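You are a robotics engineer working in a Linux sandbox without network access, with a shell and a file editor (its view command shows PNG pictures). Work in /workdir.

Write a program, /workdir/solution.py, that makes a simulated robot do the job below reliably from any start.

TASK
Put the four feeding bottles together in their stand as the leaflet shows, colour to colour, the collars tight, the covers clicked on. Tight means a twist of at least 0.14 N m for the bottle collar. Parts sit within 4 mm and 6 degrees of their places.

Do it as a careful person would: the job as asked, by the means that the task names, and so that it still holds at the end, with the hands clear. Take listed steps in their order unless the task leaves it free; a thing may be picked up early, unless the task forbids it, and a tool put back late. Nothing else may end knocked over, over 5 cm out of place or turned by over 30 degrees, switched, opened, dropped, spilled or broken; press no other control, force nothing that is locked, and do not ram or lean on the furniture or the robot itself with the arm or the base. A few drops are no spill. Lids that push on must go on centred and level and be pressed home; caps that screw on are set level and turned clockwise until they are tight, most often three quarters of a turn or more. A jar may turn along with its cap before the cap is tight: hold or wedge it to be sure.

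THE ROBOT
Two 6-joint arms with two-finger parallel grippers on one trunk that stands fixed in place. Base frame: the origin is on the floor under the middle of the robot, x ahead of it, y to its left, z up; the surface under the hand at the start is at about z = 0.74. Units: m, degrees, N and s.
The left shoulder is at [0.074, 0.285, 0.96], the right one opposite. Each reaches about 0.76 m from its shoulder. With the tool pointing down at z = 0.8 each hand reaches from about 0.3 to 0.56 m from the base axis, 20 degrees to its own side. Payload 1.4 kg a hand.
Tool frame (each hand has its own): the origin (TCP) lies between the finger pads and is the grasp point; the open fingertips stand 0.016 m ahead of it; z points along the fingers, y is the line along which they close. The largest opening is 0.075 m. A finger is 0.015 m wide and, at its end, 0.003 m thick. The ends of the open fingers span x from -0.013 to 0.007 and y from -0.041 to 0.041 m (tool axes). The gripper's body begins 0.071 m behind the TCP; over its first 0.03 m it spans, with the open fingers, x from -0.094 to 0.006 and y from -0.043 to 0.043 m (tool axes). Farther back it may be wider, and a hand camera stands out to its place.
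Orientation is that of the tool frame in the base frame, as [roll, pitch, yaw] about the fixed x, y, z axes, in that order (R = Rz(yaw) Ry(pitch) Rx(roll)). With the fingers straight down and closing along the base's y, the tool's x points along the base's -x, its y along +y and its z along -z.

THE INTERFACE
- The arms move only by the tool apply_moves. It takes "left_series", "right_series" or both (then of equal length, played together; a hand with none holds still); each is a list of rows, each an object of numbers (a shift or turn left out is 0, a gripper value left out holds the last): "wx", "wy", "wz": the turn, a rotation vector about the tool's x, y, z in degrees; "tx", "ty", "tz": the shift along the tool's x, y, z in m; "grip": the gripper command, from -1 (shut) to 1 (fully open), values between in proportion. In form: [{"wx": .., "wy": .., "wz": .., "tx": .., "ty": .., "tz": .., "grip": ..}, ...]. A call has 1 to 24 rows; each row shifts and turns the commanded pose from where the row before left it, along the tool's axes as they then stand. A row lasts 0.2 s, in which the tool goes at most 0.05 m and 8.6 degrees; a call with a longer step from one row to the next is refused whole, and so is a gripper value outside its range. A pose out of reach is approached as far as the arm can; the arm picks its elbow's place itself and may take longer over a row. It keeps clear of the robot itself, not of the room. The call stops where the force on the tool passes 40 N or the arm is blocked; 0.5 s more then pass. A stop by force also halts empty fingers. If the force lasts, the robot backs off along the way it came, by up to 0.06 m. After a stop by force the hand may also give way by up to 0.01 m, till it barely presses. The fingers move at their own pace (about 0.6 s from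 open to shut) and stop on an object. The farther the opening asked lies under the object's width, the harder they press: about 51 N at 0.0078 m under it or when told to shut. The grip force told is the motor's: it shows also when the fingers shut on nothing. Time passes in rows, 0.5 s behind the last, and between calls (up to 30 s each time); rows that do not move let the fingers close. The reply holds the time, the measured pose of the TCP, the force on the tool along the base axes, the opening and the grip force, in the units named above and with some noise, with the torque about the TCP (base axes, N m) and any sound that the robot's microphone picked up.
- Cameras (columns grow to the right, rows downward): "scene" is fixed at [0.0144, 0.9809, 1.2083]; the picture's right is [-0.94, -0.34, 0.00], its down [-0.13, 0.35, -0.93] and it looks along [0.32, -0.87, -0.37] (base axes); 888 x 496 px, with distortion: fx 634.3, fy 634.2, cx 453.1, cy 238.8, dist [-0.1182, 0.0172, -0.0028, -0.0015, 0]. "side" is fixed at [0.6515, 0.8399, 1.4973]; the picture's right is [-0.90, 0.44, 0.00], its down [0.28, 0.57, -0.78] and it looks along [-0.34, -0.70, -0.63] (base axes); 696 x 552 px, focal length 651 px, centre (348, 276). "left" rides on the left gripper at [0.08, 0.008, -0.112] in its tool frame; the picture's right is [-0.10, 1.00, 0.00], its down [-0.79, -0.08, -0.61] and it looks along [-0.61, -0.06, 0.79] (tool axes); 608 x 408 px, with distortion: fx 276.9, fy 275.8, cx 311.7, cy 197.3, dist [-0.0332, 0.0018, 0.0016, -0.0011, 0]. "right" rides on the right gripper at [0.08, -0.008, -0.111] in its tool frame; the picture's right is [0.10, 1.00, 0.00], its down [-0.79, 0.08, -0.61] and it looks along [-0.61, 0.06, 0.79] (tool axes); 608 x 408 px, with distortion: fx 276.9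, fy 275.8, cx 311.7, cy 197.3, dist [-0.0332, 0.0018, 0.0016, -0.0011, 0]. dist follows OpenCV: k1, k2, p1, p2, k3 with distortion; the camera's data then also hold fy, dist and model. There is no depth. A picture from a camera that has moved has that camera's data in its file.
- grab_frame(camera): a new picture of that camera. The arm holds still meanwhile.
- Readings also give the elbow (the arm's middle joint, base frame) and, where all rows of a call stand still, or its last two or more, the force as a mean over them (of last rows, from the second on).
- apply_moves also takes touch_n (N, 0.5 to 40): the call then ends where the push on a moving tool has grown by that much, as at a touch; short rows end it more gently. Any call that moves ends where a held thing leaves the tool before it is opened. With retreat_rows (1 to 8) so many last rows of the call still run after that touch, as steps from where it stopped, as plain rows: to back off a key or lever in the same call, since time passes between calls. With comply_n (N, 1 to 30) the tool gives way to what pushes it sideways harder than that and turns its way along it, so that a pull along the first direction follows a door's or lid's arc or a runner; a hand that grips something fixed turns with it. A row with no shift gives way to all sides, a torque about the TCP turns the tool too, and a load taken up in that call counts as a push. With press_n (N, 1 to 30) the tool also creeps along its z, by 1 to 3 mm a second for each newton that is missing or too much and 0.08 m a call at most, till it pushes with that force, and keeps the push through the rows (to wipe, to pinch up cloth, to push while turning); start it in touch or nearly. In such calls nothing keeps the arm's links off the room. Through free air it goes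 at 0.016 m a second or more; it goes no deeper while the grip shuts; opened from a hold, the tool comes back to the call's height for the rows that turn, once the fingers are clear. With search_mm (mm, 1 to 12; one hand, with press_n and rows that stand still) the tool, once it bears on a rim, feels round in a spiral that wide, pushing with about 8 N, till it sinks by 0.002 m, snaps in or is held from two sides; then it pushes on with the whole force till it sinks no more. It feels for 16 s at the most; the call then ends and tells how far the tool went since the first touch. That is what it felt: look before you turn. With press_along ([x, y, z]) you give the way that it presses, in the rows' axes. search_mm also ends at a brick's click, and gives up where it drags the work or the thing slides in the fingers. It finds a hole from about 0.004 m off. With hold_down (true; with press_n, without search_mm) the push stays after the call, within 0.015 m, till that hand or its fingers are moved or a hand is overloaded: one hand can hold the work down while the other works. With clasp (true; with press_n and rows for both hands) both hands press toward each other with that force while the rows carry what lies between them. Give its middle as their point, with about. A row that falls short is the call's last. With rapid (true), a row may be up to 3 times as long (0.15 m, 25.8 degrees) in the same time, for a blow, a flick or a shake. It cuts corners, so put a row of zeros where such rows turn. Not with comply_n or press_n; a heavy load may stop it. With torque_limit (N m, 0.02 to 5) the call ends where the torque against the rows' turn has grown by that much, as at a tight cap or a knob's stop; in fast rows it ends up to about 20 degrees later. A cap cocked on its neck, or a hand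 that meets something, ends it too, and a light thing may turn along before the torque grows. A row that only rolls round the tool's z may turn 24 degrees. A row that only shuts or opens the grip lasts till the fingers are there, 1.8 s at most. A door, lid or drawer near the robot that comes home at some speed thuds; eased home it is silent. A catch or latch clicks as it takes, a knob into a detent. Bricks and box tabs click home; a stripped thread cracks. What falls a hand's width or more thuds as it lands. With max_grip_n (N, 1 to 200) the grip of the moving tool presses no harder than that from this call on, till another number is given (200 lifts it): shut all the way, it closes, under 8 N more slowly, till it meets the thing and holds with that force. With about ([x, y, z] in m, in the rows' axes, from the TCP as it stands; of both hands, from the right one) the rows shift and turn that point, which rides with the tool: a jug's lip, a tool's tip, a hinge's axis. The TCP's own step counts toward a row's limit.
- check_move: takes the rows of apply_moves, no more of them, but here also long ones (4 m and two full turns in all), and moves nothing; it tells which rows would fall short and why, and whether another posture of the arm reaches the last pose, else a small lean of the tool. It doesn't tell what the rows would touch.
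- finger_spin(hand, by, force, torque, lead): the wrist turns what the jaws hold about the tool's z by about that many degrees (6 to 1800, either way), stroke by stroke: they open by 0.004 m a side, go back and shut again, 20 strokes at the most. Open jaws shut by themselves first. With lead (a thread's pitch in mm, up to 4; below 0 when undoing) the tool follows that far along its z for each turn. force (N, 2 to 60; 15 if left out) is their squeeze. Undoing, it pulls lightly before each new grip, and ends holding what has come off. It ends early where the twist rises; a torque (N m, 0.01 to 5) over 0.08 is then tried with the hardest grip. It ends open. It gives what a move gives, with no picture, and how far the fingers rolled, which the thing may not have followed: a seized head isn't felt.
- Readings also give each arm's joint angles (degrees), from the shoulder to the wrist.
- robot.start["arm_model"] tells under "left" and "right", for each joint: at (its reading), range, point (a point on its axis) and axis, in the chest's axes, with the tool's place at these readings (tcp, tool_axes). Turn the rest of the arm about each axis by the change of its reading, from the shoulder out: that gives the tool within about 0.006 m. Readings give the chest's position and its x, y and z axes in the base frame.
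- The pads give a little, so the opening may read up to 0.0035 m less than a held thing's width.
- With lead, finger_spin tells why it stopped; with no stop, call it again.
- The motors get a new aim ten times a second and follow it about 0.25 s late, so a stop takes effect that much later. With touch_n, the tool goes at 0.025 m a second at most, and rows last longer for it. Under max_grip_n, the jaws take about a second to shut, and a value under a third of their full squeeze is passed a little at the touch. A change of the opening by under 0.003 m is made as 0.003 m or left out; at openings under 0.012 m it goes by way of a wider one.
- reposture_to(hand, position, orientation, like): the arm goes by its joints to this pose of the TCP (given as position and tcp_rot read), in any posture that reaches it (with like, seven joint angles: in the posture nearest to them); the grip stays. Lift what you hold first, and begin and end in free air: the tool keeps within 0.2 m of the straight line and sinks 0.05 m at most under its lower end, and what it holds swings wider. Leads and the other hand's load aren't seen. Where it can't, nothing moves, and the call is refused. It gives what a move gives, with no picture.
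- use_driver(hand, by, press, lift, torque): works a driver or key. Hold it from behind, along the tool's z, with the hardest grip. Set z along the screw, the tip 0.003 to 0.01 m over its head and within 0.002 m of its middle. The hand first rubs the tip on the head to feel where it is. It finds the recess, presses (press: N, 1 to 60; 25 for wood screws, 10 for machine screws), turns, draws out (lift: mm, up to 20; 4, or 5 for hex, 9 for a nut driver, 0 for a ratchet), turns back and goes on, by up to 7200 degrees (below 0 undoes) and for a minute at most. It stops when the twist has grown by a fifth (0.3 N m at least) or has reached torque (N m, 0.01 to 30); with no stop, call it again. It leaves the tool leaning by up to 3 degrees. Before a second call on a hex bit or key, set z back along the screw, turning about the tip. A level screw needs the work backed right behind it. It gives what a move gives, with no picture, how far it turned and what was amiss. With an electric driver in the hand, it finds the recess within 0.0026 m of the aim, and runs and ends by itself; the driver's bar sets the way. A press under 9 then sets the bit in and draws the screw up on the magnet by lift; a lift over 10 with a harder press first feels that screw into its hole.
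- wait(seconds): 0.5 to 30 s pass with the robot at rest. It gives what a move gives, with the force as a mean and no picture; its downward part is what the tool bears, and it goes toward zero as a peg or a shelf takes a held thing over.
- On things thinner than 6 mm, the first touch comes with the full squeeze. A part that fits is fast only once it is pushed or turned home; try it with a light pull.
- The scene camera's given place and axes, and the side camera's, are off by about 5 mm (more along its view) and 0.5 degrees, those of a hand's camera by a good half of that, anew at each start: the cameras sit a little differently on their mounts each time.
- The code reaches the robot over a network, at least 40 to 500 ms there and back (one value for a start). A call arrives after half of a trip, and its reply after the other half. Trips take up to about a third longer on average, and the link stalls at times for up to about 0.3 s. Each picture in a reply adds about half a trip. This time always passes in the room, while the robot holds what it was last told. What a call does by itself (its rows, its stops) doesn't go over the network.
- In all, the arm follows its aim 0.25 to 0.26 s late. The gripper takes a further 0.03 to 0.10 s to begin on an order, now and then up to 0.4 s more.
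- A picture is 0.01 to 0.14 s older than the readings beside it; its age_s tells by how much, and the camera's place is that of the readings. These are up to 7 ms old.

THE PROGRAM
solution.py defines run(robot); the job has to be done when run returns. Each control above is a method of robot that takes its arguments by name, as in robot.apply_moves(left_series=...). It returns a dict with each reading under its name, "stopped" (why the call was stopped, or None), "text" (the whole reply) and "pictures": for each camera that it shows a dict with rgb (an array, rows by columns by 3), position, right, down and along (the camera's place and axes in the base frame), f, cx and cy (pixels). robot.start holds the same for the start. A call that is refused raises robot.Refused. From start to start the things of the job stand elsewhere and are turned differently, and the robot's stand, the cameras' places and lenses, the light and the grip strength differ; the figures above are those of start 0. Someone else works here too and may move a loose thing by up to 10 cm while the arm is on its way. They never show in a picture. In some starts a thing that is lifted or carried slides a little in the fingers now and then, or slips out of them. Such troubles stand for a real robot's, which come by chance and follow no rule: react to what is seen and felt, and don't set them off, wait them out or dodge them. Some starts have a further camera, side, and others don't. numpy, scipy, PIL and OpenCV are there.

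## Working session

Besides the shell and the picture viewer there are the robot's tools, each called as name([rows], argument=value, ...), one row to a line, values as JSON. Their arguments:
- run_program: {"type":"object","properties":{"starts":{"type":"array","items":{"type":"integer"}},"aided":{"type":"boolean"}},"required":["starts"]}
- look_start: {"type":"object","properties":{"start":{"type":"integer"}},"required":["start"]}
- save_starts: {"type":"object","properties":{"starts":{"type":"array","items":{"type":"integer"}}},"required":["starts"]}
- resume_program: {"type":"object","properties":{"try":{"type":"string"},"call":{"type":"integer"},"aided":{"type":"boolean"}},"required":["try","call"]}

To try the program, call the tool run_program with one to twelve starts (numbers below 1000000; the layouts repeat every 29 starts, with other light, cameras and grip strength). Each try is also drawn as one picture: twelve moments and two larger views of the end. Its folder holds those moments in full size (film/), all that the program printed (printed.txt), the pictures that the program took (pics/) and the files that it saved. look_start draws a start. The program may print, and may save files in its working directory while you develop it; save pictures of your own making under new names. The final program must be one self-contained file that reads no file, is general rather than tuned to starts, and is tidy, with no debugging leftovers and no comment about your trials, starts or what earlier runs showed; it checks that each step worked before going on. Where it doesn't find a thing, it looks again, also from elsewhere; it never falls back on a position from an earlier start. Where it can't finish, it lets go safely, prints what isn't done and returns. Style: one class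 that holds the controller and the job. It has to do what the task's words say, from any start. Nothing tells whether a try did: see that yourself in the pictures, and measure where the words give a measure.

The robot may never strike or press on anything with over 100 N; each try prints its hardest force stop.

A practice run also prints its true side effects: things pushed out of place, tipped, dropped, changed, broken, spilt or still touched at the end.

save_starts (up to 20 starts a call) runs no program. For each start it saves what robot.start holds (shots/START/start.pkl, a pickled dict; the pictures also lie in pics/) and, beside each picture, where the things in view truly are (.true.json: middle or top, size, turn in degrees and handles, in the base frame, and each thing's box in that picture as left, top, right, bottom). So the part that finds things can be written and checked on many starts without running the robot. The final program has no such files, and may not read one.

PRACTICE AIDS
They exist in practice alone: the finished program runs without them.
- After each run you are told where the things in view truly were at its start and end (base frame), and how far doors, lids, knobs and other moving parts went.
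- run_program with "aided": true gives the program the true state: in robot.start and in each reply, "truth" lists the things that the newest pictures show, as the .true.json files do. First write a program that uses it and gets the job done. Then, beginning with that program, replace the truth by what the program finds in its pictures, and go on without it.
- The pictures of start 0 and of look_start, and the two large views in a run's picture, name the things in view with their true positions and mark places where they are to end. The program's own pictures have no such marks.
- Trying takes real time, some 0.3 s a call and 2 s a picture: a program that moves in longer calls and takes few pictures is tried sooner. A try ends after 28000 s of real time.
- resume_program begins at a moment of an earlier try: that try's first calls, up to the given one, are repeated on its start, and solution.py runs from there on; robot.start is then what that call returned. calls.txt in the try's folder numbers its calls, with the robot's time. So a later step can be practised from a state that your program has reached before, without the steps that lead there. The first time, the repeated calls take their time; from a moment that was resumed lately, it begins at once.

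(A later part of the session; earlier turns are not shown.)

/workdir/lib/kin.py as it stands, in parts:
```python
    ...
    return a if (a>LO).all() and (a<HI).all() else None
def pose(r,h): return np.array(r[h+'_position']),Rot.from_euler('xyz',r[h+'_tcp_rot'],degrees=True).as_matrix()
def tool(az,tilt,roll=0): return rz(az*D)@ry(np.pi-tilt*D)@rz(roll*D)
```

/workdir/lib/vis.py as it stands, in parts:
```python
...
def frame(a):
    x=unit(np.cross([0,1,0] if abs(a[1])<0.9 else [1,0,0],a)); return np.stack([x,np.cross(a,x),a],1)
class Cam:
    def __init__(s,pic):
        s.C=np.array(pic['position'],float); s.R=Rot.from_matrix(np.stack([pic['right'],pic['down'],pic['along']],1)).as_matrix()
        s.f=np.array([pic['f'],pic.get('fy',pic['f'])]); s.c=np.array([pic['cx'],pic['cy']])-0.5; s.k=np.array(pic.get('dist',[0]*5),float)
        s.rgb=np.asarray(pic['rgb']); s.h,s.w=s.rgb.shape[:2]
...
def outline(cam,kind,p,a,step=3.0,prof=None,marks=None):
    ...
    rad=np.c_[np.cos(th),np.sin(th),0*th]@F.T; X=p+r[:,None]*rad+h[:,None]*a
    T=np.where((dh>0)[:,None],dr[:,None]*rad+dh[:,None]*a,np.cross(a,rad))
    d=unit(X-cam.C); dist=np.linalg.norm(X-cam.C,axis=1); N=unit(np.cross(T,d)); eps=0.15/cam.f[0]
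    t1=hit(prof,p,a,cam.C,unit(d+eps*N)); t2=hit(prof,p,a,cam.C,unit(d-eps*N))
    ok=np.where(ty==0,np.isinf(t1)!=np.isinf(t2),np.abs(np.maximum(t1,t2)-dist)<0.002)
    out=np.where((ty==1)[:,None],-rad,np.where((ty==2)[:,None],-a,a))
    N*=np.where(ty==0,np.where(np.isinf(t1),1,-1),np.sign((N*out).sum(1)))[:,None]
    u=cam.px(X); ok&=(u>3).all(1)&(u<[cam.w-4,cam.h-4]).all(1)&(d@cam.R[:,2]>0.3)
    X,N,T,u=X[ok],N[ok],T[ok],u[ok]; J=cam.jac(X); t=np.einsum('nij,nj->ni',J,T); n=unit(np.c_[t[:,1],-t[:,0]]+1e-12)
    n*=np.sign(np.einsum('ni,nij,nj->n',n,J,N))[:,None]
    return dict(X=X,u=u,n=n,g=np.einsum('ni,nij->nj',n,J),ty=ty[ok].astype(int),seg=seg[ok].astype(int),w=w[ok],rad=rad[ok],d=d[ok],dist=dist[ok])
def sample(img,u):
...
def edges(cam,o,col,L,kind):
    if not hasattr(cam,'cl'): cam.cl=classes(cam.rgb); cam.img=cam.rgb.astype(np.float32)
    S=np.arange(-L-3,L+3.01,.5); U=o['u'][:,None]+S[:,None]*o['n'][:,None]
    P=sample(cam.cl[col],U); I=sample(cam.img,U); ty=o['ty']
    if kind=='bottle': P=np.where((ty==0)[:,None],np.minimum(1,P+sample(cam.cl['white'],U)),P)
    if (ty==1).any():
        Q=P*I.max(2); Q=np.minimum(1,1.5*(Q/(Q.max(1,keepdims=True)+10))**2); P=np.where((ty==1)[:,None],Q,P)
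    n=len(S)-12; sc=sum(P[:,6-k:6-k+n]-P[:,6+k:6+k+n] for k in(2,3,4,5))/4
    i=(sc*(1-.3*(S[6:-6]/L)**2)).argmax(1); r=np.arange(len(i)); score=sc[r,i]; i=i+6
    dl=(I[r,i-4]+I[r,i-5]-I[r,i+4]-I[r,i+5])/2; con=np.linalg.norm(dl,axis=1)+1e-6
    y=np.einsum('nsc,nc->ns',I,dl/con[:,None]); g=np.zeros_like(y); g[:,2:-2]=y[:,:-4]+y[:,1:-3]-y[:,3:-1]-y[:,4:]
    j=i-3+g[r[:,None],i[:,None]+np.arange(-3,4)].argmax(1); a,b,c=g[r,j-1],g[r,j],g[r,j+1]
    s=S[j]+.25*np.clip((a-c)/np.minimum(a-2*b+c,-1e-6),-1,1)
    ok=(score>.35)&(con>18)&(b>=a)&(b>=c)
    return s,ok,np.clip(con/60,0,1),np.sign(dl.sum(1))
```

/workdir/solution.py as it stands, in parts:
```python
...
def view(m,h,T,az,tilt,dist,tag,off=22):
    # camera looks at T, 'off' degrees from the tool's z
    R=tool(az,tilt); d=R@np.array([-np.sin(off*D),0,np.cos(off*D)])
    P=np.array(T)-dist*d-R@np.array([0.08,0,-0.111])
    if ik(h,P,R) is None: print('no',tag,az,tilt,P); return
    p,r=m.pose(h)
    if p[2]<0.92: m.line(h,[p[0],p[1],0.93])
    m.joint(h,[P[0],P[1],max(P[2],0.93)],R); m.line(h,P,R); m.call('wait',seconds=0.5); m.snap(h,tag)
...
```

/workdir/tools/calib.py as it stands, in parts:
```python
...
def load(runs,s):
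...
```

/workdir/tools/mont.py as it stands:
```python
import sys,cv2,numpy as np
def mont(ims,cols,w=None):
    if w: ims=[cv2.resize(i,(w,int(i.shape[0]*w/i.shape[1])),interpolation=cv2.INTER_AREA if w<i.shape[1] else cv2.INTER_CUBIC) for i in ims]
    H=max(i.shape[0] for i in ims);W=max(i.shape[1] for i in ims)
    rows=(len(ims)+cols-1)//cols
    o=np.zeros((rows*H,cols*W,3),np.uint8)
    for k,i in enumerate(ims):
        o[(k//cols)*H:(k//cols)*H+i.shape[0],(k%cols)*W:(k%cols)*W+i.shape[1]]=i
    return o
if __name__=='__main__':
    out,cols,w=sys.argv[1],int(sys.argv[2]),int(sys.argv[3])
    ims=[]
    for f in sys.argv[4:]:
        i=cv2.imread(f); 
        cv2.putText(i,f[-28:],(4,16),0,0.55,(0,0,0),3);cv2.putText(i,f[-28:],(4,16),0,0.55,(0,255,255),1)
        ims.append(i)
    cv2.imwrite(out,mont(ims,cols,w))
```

View /workdir/v/a.png

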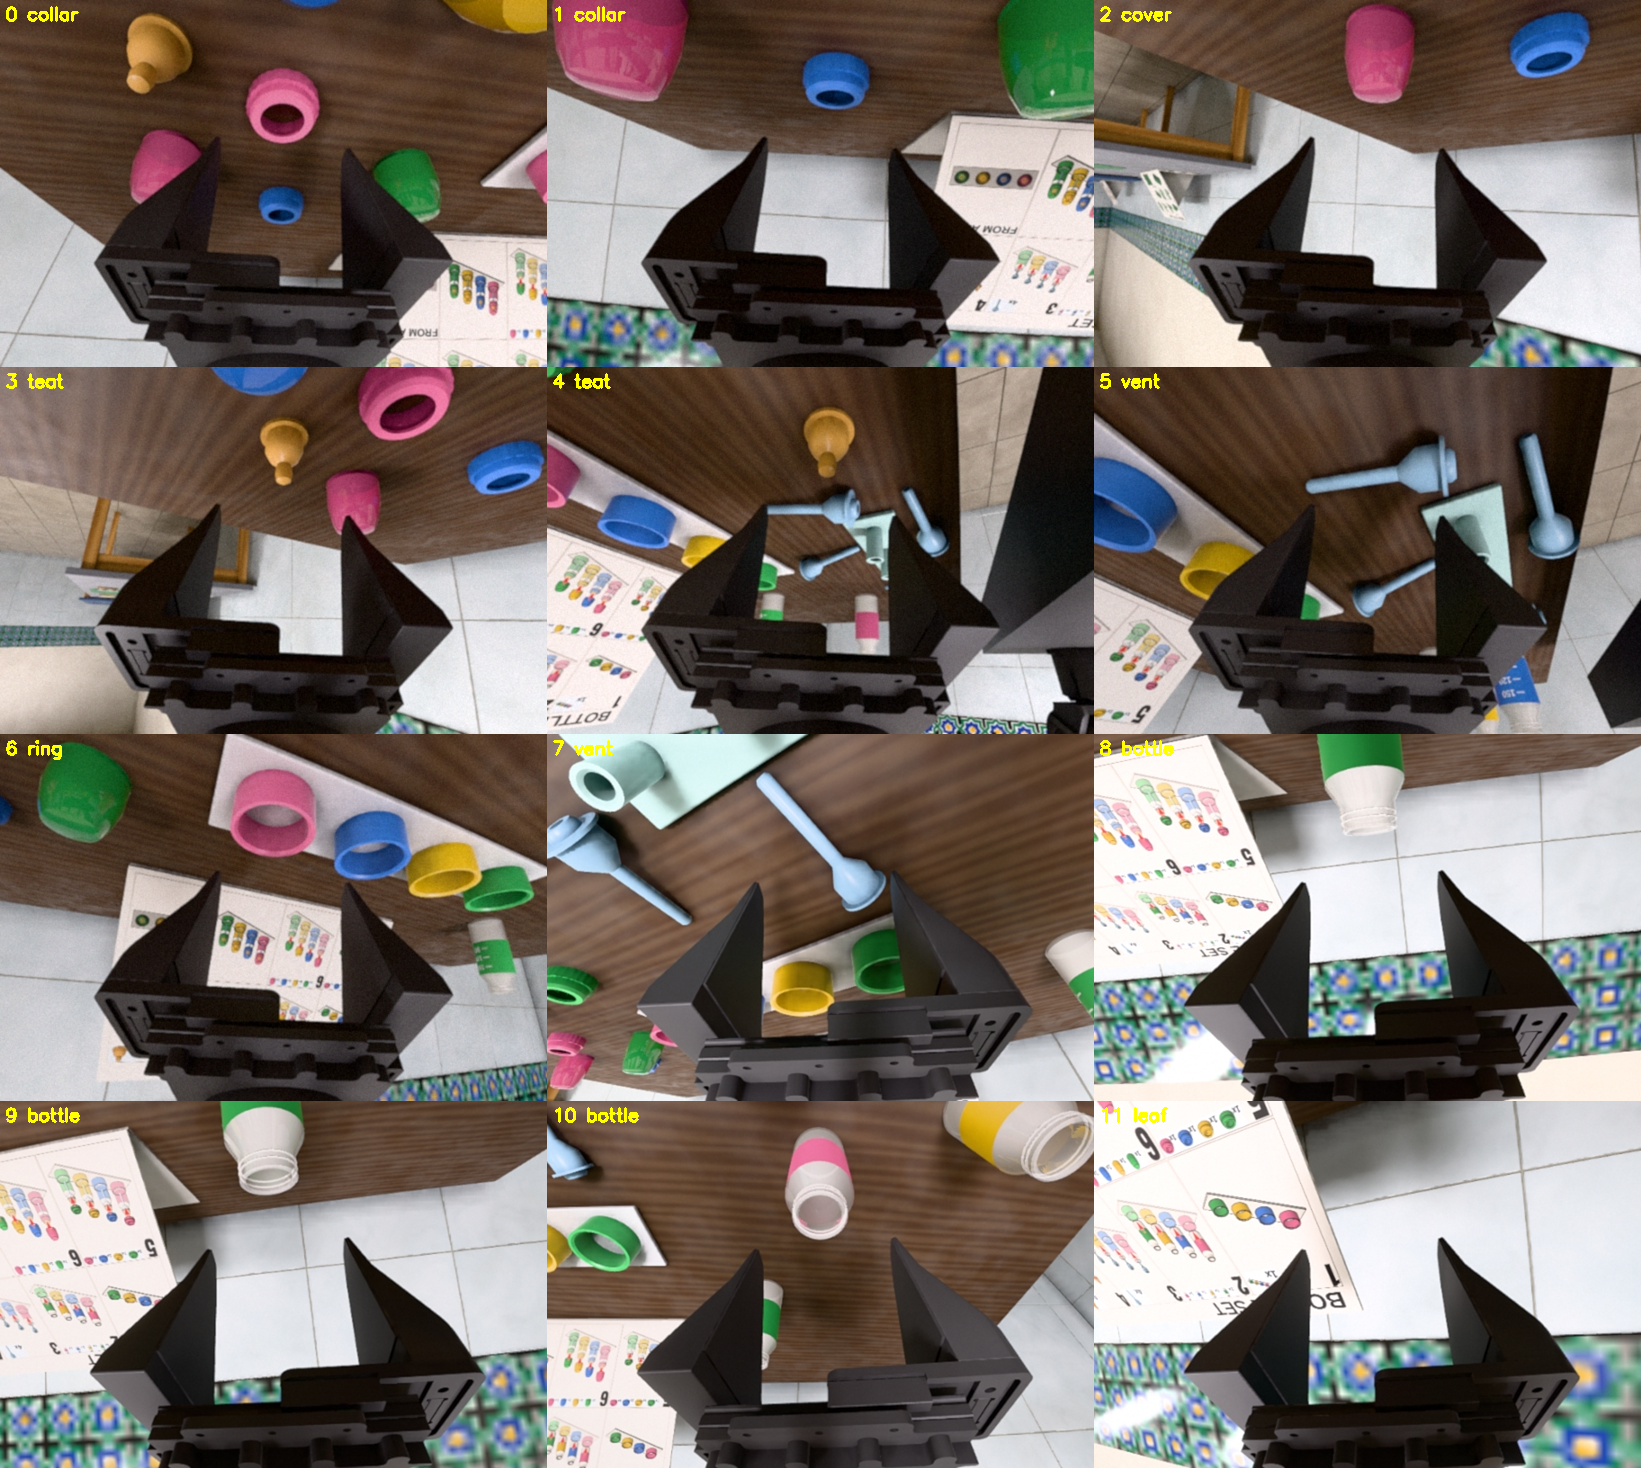

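View /workdir/v/b.png

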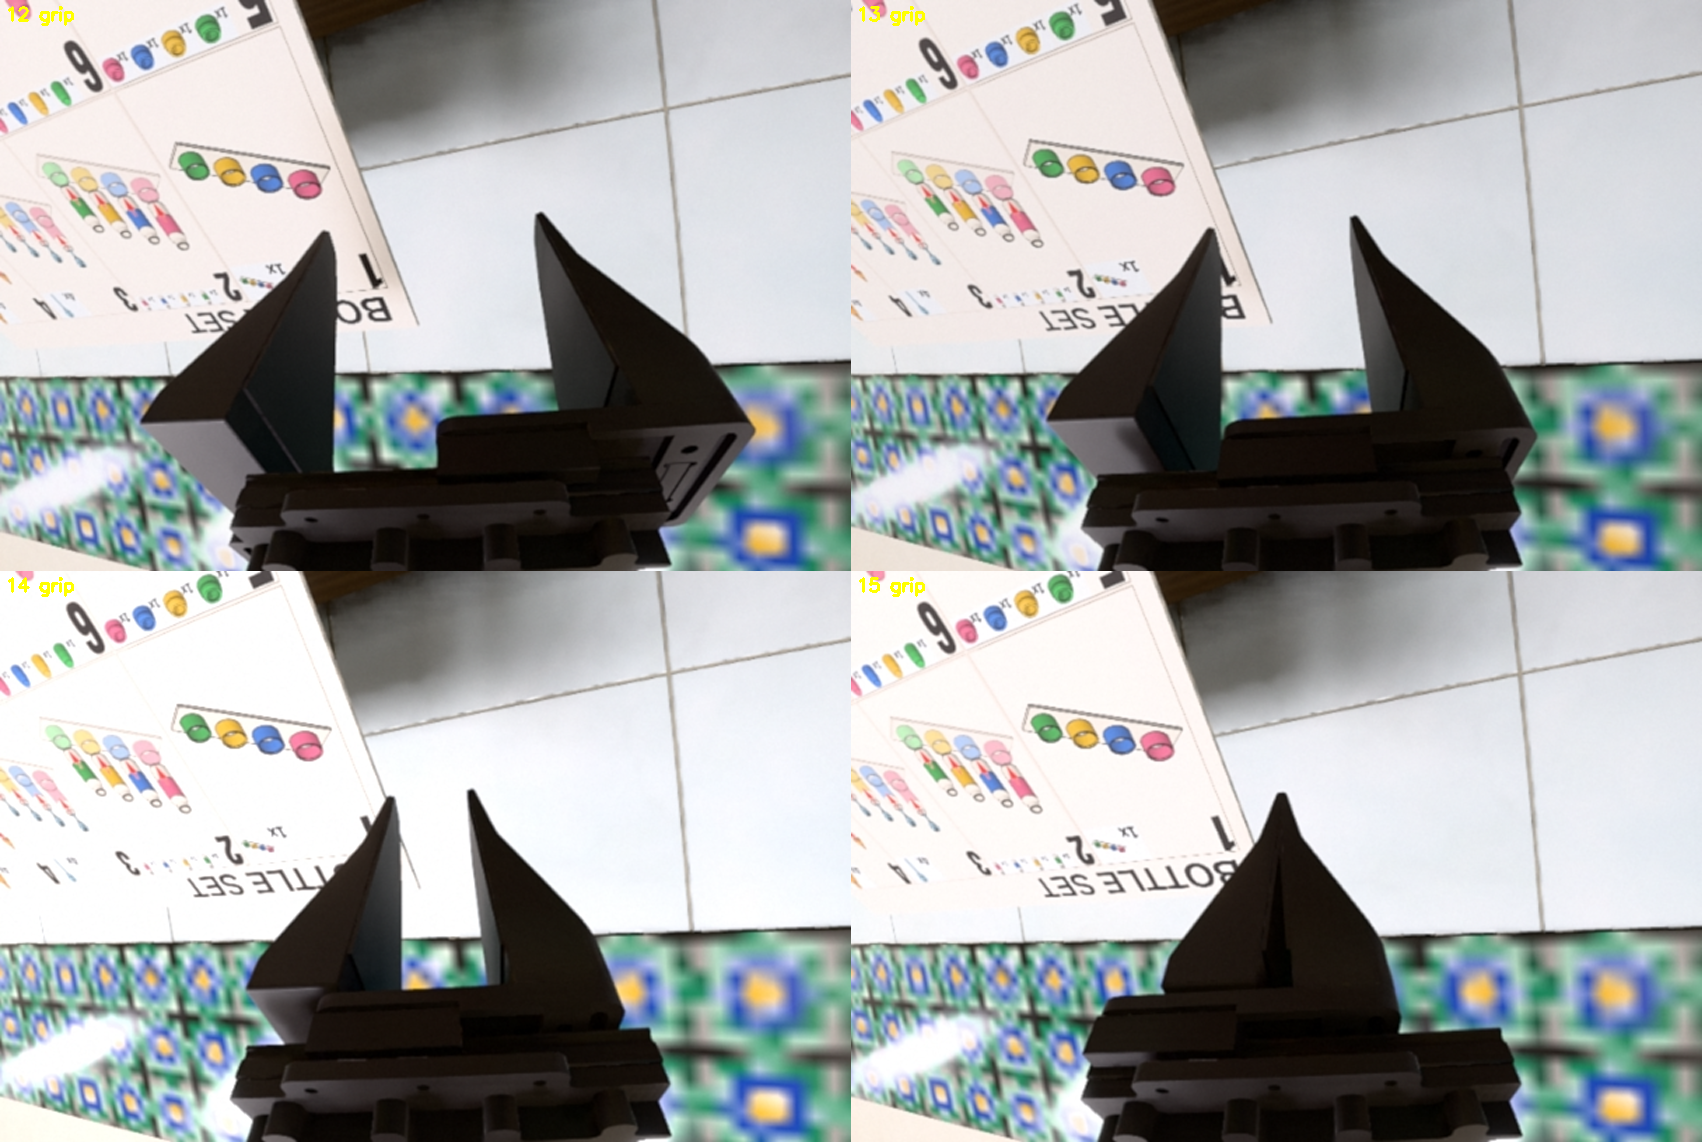

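```bash
mkdir -p /workdir/src; cd /workdir; cat > src/a_head.py <<'EOF'
"""Puts four feeding bottles together in their stand.

Every part is a turned shape. The hand cameras find the parts by colour and outline, and one Kalman
filter keeps their poses together with the errors of the arms' readings. Each part is then picked
up, measured in the fingers, fitted and checked, in the order of the leaflet.
"""
from types import SimpleNamespace as Record

import cv2
import numpy as np
from scipy.spatial.transform import Rotation

DEG = np.pi / 180
UP = np.array([0.0, 0.0, 1.0])
TABLE = 0.74

# The robot. Joint angles are counted so that both arms have the same equations.
SIDE = {"left": 1, "right": -1}
LINKS = np.array([0.264, 0.2522, 0.0741])
SHOULDER_OFFSET = 0.02
ELBOW_STRAIGHT = 13.76 * DEG
WRIST_TO_TCP = np.array([0.0443, 0.0, 0.166])
JOINT_LOW = np.array([-125, -80, 34, -86, -80, -117]) * DEG
JOINT_HIGH = np.array([125, 110, 165, 87, 80, 117]) * DEG
JOINT_GIVE = np.array([0, 0.05, 0.1, 0.5, 1.5, 0]) * DEG  # per N m of the arm's own weight
FULL_GAP = 0.075
# Cuts through a finger: z, least x, greatest x and thickness, in the tool frame.
FINGER = np.array([[15, -3, 7.5, 2], [8, -7, 7.5, 3], [0, -13, 7.5, 3.5], [-14, -25, 8, 6.5],
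                   [-28, -35, 8, 13], [-47, -50, 8, 22], [-62, -92, 8, 23]]) / 1000
# Balls (x, y, z, radius) that fill the gripper's body, the wrist and the camera.
HAND = np.array([[x, y, -85, 17] for x in (-79, -56, -32, -9) for y in (-28, 0, 28)]
                + [[-44, 0, -120, 36], [-44, 0, -160, 36], [-90, 0, -165, 38], [5, 0, -140, 14],
                   [30, 0, -135, 12], [55, 0, -130, 12], [85, 0, -118, 23]]) / 1000

# An arm's share of the filter's state, with the spread expected of each entry.
BASE_SHIFT, BASE_TURN, OFFSET, DRIFT = slice(0, 3), slice(3, 6), slice(6, 12), slice(12, 18)
GIVE, MOUNT_SHIFT, MOUNT_TURN = slice(18, 20), slice(20, 23), slice(23, 26)
ARM_SPREAD = np.r_[0.012, 0.005, 0.006, np.array([0.4, 0.8, 0.4, 0.4, 0.6, 0.7, 3.5, 3, 3]) * DEG,
                   np.array([0.05, 0.05, 0.07, 0.12, 0.12, 0.1]) * DEG, 0.3, 0.3,
                   0.003, 0.003, 0.004, np.full(3, 0.3 * DEG)]
ARM_SIZE = len(ARM_SPREAD)

# The parts: profiles (radius, height) in mm, and the circles that show on them.
COLOURS = ("pink", "blue", "yellow", "green")
PROFILES = {kind: np.array([(0, points[0][1])] + points + [(0, points[-1][1])]) / 1000 for kind, points in {
    "ring": [(30.6, 6.5), (31.1, 35.7)],
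    "bottle": [(20.4, 0), (25.1, 4.5), (25.3, 39.4), (25.3, 93.5), (17.5, 109), (18.5, 113.2),
               (17.9, 122.8), (17.3, 123.6)],
    "vent": [(4.4, 0), (4.6, 63), (13.4, 75.3), (13.5, 88.8), (17.1, 89.2), (17.3, 91.4),
             (11.3, 91.8), (7.2, 97.5)],
    "teat": [(16.7, 0), (17.4, 2.1), (14.6, 2.6), (13.6, 14.4), (11.6, 18.9), (10, 21.5), (6.4, 27),
             (5.2, 37.5), (2.4, 40)],
    "collar": [(23.8, 0), (24.1, 10.3), (22.5, 13.9), (20, 21.1)],
    "cover": [(24.7, 0), (24.6, 23.6), (21.6, 37.5), (17, 49.1), (13.7, 50.9)],
}.items()}
RIM, HOLE, LABEL_FOOT, LABEL_TOP = range(4)
LABEL = (0.0394, 0.0935)
CIRCLES = {"ring": [(0.0259, 0.0345, HOLE)], "collar": [(0.0138, 0.021, HOLE)],
           "bottle": [(0.0253, LABEL[0], LABEL_FOOT), (0.0253, LABEL[1], LABEL_TOP)]}
# Hue from and to, saturation from and to, least chroma, least brightness.
PAINTS = {"pink": (305, 350, 0.22, 2, 22, 0), "blue": (198, 235, 0.52, 2, 22, 0),
          "yellow": (42, 66, 0.5, 2, 32, 0), "green": (100, 156, 0.36, 2, 20, 0),
          "amber": (30, 42.5, 0.36, 2, 48, 0), "pale blue": (186, 224, 0.11, 0.56, 14, 65),
          "mint": (135, 186, 0.07, 0.38, 10, 70)}
EOF
cat > src/b_geom.py <<'EOF'


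# ---------------------------------------------------------------- geometry

def norm(v):
    return np.linalg.norm(v, axis=-1)


def unit(v):
    return v / (norm(v)[..., None] + 1e-12)


def ramp(x, low, high):
    return np.clip((x - low) / (high - low), 0, 1)


def heading(angle):
    return np.stack([np.cos(angle), np.sin(angle), 0 * angle], -1)


def turn(axis, angle):
    """Rotation matrices about the coordinate axis of that number."""
    i, j = (axis + 1) % 3, (axis + 2) % 3
    rot = np.zeros(np.shape(angle) + (3, 3))
    rot[..., axis, axis] = 1
    rot[..., i, i] = rot[..., j, j] = np.cos(angle)
    rot[..., j, i] = np.sin(angle)
    rot[..., i, j] = -rot[..., j, i]
    return rot


def rotation(vector):
    return Rotation.from_rotvec(np.array(vector)).as_matrix()


def rotation_vector(rot):
    return Rotation.from_matrix(rot).as_rotvec()


def axes_round(axis):
    """A rotation matrix whose z is the given axis."""
    x = unit(np.cross([0, 1, 0] if abs(axis[1]) < 0.9 else [1, 0, 0], axis))
    return np.stack([x, np.cross(axis, x), axis], 1)


def make_pose(position, rot):
    pose = np.zeros(np.broadcast_shapes(np.shape(position)[:-1], np.shape(rot)[:-2]) + (4, 4))
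    pose[..., :3, :3], pose[..., :3, 3], pose[..., 3, 3] = rot, position, 1
    return pose


def shifted(pose, shift):
    return make_pose(pose[..., :3, 3] + shift, pose[..., :3, :3])


def carry(pose, points):
    """Points given in a frame, expressed outside it."""
    return points @ np.swapaxes(pose[..., :3, :3], -1, -2) + pose[..., None, :3, 3]


def tool_pose(position, azimuth, tilt, roll=0):
    """The tool pointing down, tilted towards an azimuth and rolled about its z (degrees)."""
    return make_pose(position, turn(2, azimuth * DEG) @ turn(1, np.pi - tilt * DEG) @ turn(2, roll * DEG))


# ---------------------------------------------------------------- kinematics

def arm_base(hand):
    return np.array([0.06, 0.3 * SIDE[hand], 0.96])


def forward(q):
    """Shoulder, elbow, forearm's end and wrist, and the tool's pose, all from the arm's base."""
    swing = turn(2, q[..., 0])
    lean = np.cumsum(q[..., 1:4], -1) - [0, ELBOW_STRAIGHT, 0]
    links = LINKS[:, None] * np.stack([np.sin(lean), 0 * lean, np.cos(lean)], -1)
    points = np.cumsum(np.concatenate([0 * links[..., :1, :], links], -2), -2) + [SHOULDER_OFFSET, 0, 0]
    points = points @ np.swapaxes(swing, -1, -2)
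    rot = swing @ turn(1, lean[..., 2]) @ turn(0, q[..., 4]) @ turn(2, q[..., 5])
    return points, make_pose(points[..., 3, :] + rot @ WRIST_TO_TCP, rot)


def inverse(pose):
    """Joint angles for a tool pose given from the arm's base; out of reach, the elbow is straight."""
    wrist = pose[..., :3, 3] - pose[..., :3, :3] @ WRIST_TO_TCP
    swing = np.arctan2(wrist[..., 1], wrist[..., 0])
    rot = turn(2, -swing) @ pose[..., :3, :3]
    pitch = np.arctan2(rot[..., 0, 2], rot[..., 2, 2]) % (2 * np.pi)
    out = norm(wrist[..., :2]) - SHOULDER_OFFSET - LINKS[2] * np.sin(pitch)
    up = wrist[..., 2] - LINKS[2] * np.cos(pitch)
    upper, fore = LINKS[:2]
    bend = np.arccos(np.clip((out ** 2 + up ** 2 - upper ** 2 - fore ** 2) / (2 * upper * fore), -1, 1))
    lift = np.arctan2(out, up) - np.arctan2(fore * np.sin(bend), upper + fore * np.cos(bend))
    elbow = bend + ELBOW_STRAIGHT
    return np.stack([swing, lift, elbow, pitch - lift - elbow, -np.arcsin(np.clip(rot[..., 1, 2], -1, 1)),
                     np.arctan2(rot[..., 1, 0], rot[..., 1, 1])], -1)


def joint_errors(state, q):
    """True minus read joint angles: fixed offsets, a drift, and the give under the arm's weight."""
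    points, tool = forward(q)
    wrist, along = points[..., 3:, :], tool[..., None, :3, 2]
    centres = np.concatenate([(points[..., :3, :] + points[..., 1:, :]) / 2, wrist + 0.065 * along], -2)
    weights = 9.8 * np.array([1.5, 1.0, 0.45, 1.1])
    across = heading(q[..., 0] + np.pi / 2)
    axes = [across] * 3 + [(tool[..., :3, :3] @ turn(2, -q[..., 5]))[..., 0]]
    sag = np.zeros(np.shape(q))
    for k, axis in enumerate(axes):
        moment = np.cross(UP, weights[k:] @ (centres[..., k:, :] - points[..., k:k + 1, :]))
        sag[..., k + 1] = JOINT_GIVE[k + 1] * (axis * moment).sum(-1)
    errors = state[..., OFFSET] + state[..., DRIFT] + sag
    errors[..., 3:5] += state[..., GIVE] * sag[..., 3:5]
    return errors


def true_base(hand, state):
    return make_pose(arm_base(hand) + state[..., BASE_SHIFT], rotation(state[..., BASE_TURN]))


def true_arm(hand, state, q):
    """Where the arm's joints and its tool truly are when the joints read q."""
    points, tool = forward(q + joint_errors(state, q + state[..., OFFSET]))
    base = true_base(hand, state)
    return carry(base, points), base @ tool


def joints_for(hand, state, pose):
    """The joint readings at which the tool truly has that pose."""
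    q = inverse(np.linalg.inv(true_base(hand, state)) @ pose)
    return q - joint_errors(state, q - joint_errors(state, q) + state[OFFSET])


def read_pose(reply, hand):
    rot = Rotation.from_euler("xyz", reply[hand + "_tcp_rot"], degrees=True).as_matrix()
    return make_pose(np.array(reply[hand + "_position"]) - arm_base(hand), rot)
EOF
cat > src/c_vis.py <<'EOF'


# ---------------------------------------------------------------- pictures

def camera_pose(picture):
    axes = np.stack([picture["right"], picture["down"], picture["along"]], 1)
    return make_pose(np.array(picture["position"]), Rotation.from_matrix(axes).as_matrix())


def make_view(picture):
    """A picture with its lens, and for each paint a map of how well the pixels agree with it."""
    rgb = np.asarray(picture["rgb"], np.float32)
    hue, saturation, value = cv2.split(cv2.cvtColor(cv2.GaussianBlur(rgb, (0, 0), 0.7), cv2.COLOR_RGB2HSV))
    paint = {"white": ramp(saturation, 0.3, 0.17) * ramp(value, 75, 115)}
    for name, (hue0, hue1, sat0, sat1, chroma, bright) in PAINTS.items():
        soft = (hue1 - hue0) / 8
        paint[name] = (ramp(hue, hue0 - soft, hue0 + soft) * ramp(hue, hue1 + soft, hue1 - soft)
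                       * ramp(saturation, sat0 * 0.8, sat0 * 1.2) * ramp(saturation, sat1 * 1.15, sat1 * 0.85)
                       * ramp(saturation * value, chroma * 0.7, chroma * 1.3)
                       * ramp(value, bright * 0.8 - 1, bright * 1.2))
    return Record(rgb=rgb, paint=paint, size=np.array(rgb.shape[1::-1]), pose=camera_pose(picture),
                  focal=np.array([picture["f"], picture.get("fy", picture["f"])]),
                  centre=np.array([picture["cx"], picture["cy"]]) - 0.5,
                  lens=np.array(picture.get("dist", [0] * 5), float))


def project(view, points):
    local = (points - view.pose[:3, 3]) @ view.pose[:3, :3]
    x, y = np.moveaxis(np.clip(local[..., :2] / np.maximum(local[..., 2:], 1e-3), -2, 2), -1, 0)
    k1, k2, p1, p2, k3 = view.lens
    r2 = np.minimum(x * x + y * y, 2.5)
    gain = 1 + r2 * (k1 + r2 * (k2 + r2 * k3))
    return view.centre + view.focal * np.stack([x * gain + 2 * p1 * x * y + p2 * (r2 + 2 * x * x),
                                                y * gain + p1 * (r2 + 2 * y * y) + 2 * p2 * x * y], -1)


def pixel_slopes(view, points):
    """How the points' pixels change as the points move."""
    steps = project(view, points[..., None, :] + 1e-5 * np.eye(3)) - project(view, points)[..., None, :]
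    return np.swapaxes(steps, -1, -2) / 1e-5


def rays(view, pixels):
    flat = ((np.reshape(pixels, (-1, 1, 2)) - view.centre) / view.focal).astype(float)
    flat = cv2.undistortPoints(flat, np.eye(3), view.lens)[:, 0]
    return unit(np.c_[flat, np.ones(len(flat))]) @ view.pose[:3, :3].T


def at_height(view, pixel, height):
    """The point of that height which a pixel shows."""
    eye, ray = view.pose[:3, 3], rays(view, pixel)[0]
    return eye + ray * (height - eye[2]) / min(ray[2], -0.05)


def sample(image, pixels):
    pixels = np.asarray(pixels, np.float32)
    return cv2.remap(image, pixels[..., 0], pixels[..., 1], cv2.INTER_LINEAR, borderMode=cv2.BORDER_REPLICATE)


def ray_hits(kind, foot, axis, eye, directions):
    """How far along each ray a part's surface lies; infinite where the ray misses it."""
    profile = PROFILES[kind]
    (r0, h0), (r1, h1) = profile[:-1].T, profile[1:].T + [[0], [1e-6]]
    height, climb = (eye - foot) @ axis, (directions @ axis)[:, None] + 1e-9
    origin, sideways = eye - foot - height * axis, directions - climb * axis
    a, b = (sideways ** 2).sum(1)[:, None], (sideways @ origin)[:, None]
    start, span = (h0 - height) / climb, (h1 - h0) / climb
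    square = a * span ** 2 - (r1 - r0) ** 2 + 1e-18
    linear = (a * start + b) * span - r0 * (r1 - r0)
    root = linear ** 2 - square * (a * start ** 2 + 2 * b * start + origin @ origin - r0 ** 2)
    share = (np.multiply.outer([-1, 1], np.sqrt(np.maximum(root, 0))) - linear) / square
    distance = start + share * span
    return np.where((root >= 0) & (share >= 0) & (share <= 1) & (distance > 0), distance, np.inf).min((0, 2))


def subset(record, keep):
    return Record(**{name: values[keep] for name, values in vars(record).items()})


def outline(view, kind, foot, axis, spacing=3.0):
    """Points along a part's outline and circles as the view would show them, with outward normals."""
    profile, axes, eye = PROFILES[kind], axes_round(axis), view.pose[:3, 3]
    local = (eye - foot) @ axes
    step = spacing * max(0.08, norm(local - profile[-1, 1] * UP / 2)) / view.focal[0]
    rows = []
    for radius, height, mark in [(*corner, RIM) for corner in profile[1:-1]] + CIRCLES.get(kind, []):
        angles = np.arange(0, 2 * np.pi, min(step / radius, 0.8))
        rows.append(np.c_[angles, np.tile([radius, height, 0, 0, mark], (len(angles), 1))])
    for low, high in zip(profile[1:-2], profile[2:-1]):
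        slope = high - low
        grazing = (low[0] * slope[1] - (low[1] - local[2]) * slope[0]) / (slope[1] * norm(local[:2]) + 1e-12)
        if abs(grazing) < 1:
            count = max(1, int(norm(slope) / step))
            along = low + np.outer((np.arange(count) + 0.5) / count, slope)
            for angle in np.arctan2(local[1], local[0]) + np.arccos(grazing) * np.array([-1, 1]):
                rows.append(np.c_[np.full(count, angle), along, np.tile([*slope, RIM], (count, 1))])
    angle, radius, height, widen, rise, mark = np.concatenate(rows).T[..., None]
    radial = heading(angle[:, 0]) @ axes.T
    points = foot + radius * radial + height * axis
    tangent = np.where(rise > 0, widen * radial + rise * axis, np.cross(axis, radial))
    ray, distance = unit(points - eye), norm(points - eye)
    normal = unit(np.cross(tangent, ray))
    one, other = (ray_hits(kind, foot, axis, eye, unit(ray + sign * 0.15 / view.focal[0] * normal))
                  for sign in (1, -1))
    outward = np.select([mark == HOLE, mark == LABEL_FOOT], [-radial, -axis], axis)
    mark, height = mark[:, 0], height[:, 0]
    normal *= np.where(mark == RIM, np.where(np.isinf(one), 1, -1), np.sign((normal * outward).sum(1)))[:, None]
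    shown = np.where(mark == RIM, np.isinf(one) != np.isinf(other), np.maximum(one, other) < distance + 0.002)
    slopes = pixel_slopes(view, points)
    across = unit(np.einsum("nij,nj->ni", slopes, tangent)[:, ::-1] * [1, -1])
    across *= np.sign(np.einsum("ni,nij,nj->n", across, slopes, normal))[:, None]
    pixels = project(view, points)
    line = Record(points=points, pixels=pixels, across=across, slopes=np.einsum("ni,nij->nj", across, slopes),
                  mark=mark, distance=distance,
                  painted=(kind != "bottle") | ((height >= LABEL[0]) & (height <= LABEL[1])))
    return subset(line, shown & (ray @ view.pose[:3, 2] > 0.3))


def in_sight(view, pixels):
    """Which pixels lie in the picture and are not covered by the hand."""
    inside = ((pixels > 3) & (pixels < view.size - 4)).all(-1)
    column, row = np.moveaxis(np.clip(pixels, 0, view.size - 1).astype(int), -1, 0)
    return inside & ~view.covered[row, column]


def find_edges(view, line, colour, reach):
    """Searches across an outline for the edge of that paint: offsets in pixels and their weights."""
    steps = np.arange(-reach - 3, reach + 3.01, 0.5)
    pixels = line.pixels[:, None] + steps[:, None] * line.across[:, None]
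    paint, rgb = sample(view.paint[colour], pixels), sample(view.rgb, pixels)
    if not line.painted.all():
        paint[~line.painted] = sample(view.paint["white"], pixels[~line.painted])
    lit = paint * rgb.max(2)
    lit = np.minimum(1, 1.5 * (lit / (lit.max(1, keepdims=True) + 10)) ** 2)
    paint = np.where((line.mark == HOLE)[:, None], lit, paint)
    count, rows = len(steps) - 12, np.arange(len(pixels))
    fall = sum(paint[:, 6 - k:6 - k + count] - paint[:, 6 + k:6 + k + count] for k in range(2, 6)) / 4
    rough = (fall * (1 - 0.3 * (steps[6:-6] / reach) ** 2)).argmax(1) + 6
    change = (rgb[rows, rough - 4] + rgb[rows, rough - 5] - rgb[rows, rough + 4] - rgb[rows, rough + 5]) / 2
    level = np.einsum("nsc,nc->ns", rgb, unit(change))
    drop = np.pad(level[:, :-4] + level[:, 1:-3] - level[:, 3:-1] - level[:, 4:], ((0, 0), (2, 2)))
    peak = rough - 3 + drop[rows[:, None], rough[:, None] + np.arange(-3, 4)].argmax(1)
    before, top, after = (drop[rows, peak + k] for k in (-1, 0, 1))
    offset = steps[peak] + 0.25 * np.clip((before - after) / np.minimum(before - 2 * top + after, -1e-6), -1, 1)
    offset += 0.4 * (change.sum(1) < 0)  # a bright background bleeds into the part
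    found = (fall[rows, rough - 6] > 0.35) & (norm(change) > 18) & (top >= np.maximum(before, after))
    return offset, found * np.clip(norm(change) / 60, 0, 1)


def best_shift(paint, line, window):
    """The shift, up to a window of pixels, at which an outline best encloses paint, and how well it does."""
    line = subset(line, line.painted & (line.mark != HOLE))
    line = subset(line, slice(None, None, len(line.mark) // 60 + 1))
    size = 2 * window + 1
    total = np.zeros((size, size), np.float32)
    for sign in (1, -1):
        for pixel in line.pixels - sign * 2 * line.across:
            total += sign * cv2.getRectSubPix(paint, (size, size), tuple(pixel))
    row, column = np.unravel_index(total.argmax(), total.shape)
    return np.array([column, row]) - window, total.max() / max(len(line.mark), 8)
EOF
python3 - <<'EOF'
import pickle,numpy as np
d=pickle.load(open('/workdir/runs/004_start0/d/003.pkl','rb'));print({k:v for k,v in d['pic'].items() if k!='rgb'});print(d['r'])
EOF
python3 tools/mont.py v/a.png 2 800 shots/1/pics/*side.png shots/14/pics/*side.png shots/1/pics/*scene.png shots/14/pics/*scene.png
```

```text
{'position': array([0.3692, 0.1361, 1.092 ]), 'right': array([ 0.8467, -0.5284,  0.0624]), 'down': array([-0.4413, -0.6319,  0.6371]), 'along': array([-0.2972, -0.567 , -0.7683]), 'f': 276.9, 'cx': 311.7, 'cy': 197.3, 'fy': 275.8, 'dist': array([-0.0332,  0.0018,  0.0016, -0.0011,  0.    ]), 'model': 'radial', 'age_s': 0.078}
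{'stopped': None, 'time_s': 24.6, 'left_position': [0.3314, 0.0605, 0.9841], 'left_tcp_rot': [176.6, 2.3, 63.5], 'left_force': [1.2, -1.4, 0.1], 'left_mean force': [0.94, -1.02, 0.38], 'left_torque': [0.02, -0.01, 0.0], 'left_finger_gap': 0.0749, 'left_gripper_force': 0.1, 'left_joint angles': [47.5, 19.2, 0.0, 80.9, 75.9, 89.1, -68.8], 'left_elbow': [0.1319, 0.2209, 1.2091], 'right_position': [0.1994, -0.5519, 1.02], 'right_tcp_rot': [-179.8, 10.0, 120.1], 'right_force': [0.9, -0.9, -0.5], 'right_mean force': [0.42, -0.72, 0.39], 'right_torque': [0.0, 0.0, -0.02], 'right_finger_gap': 0.0749, 'right_gripper_force': 0.0, 'right_joint angles': [-60.8, 4.4, 0.0, 90.0, 75.5, 90.1, -0.9], 'right_elbow': [0.08, -0.3349, 1.223], 'chest position': [-0.0, 0.0001, 0.9601], 'chest axes': [[1.0, 0.0, 0.0], [0.0, 1.0, 0.0], [0.0, 0.0, 1.0]]}
```

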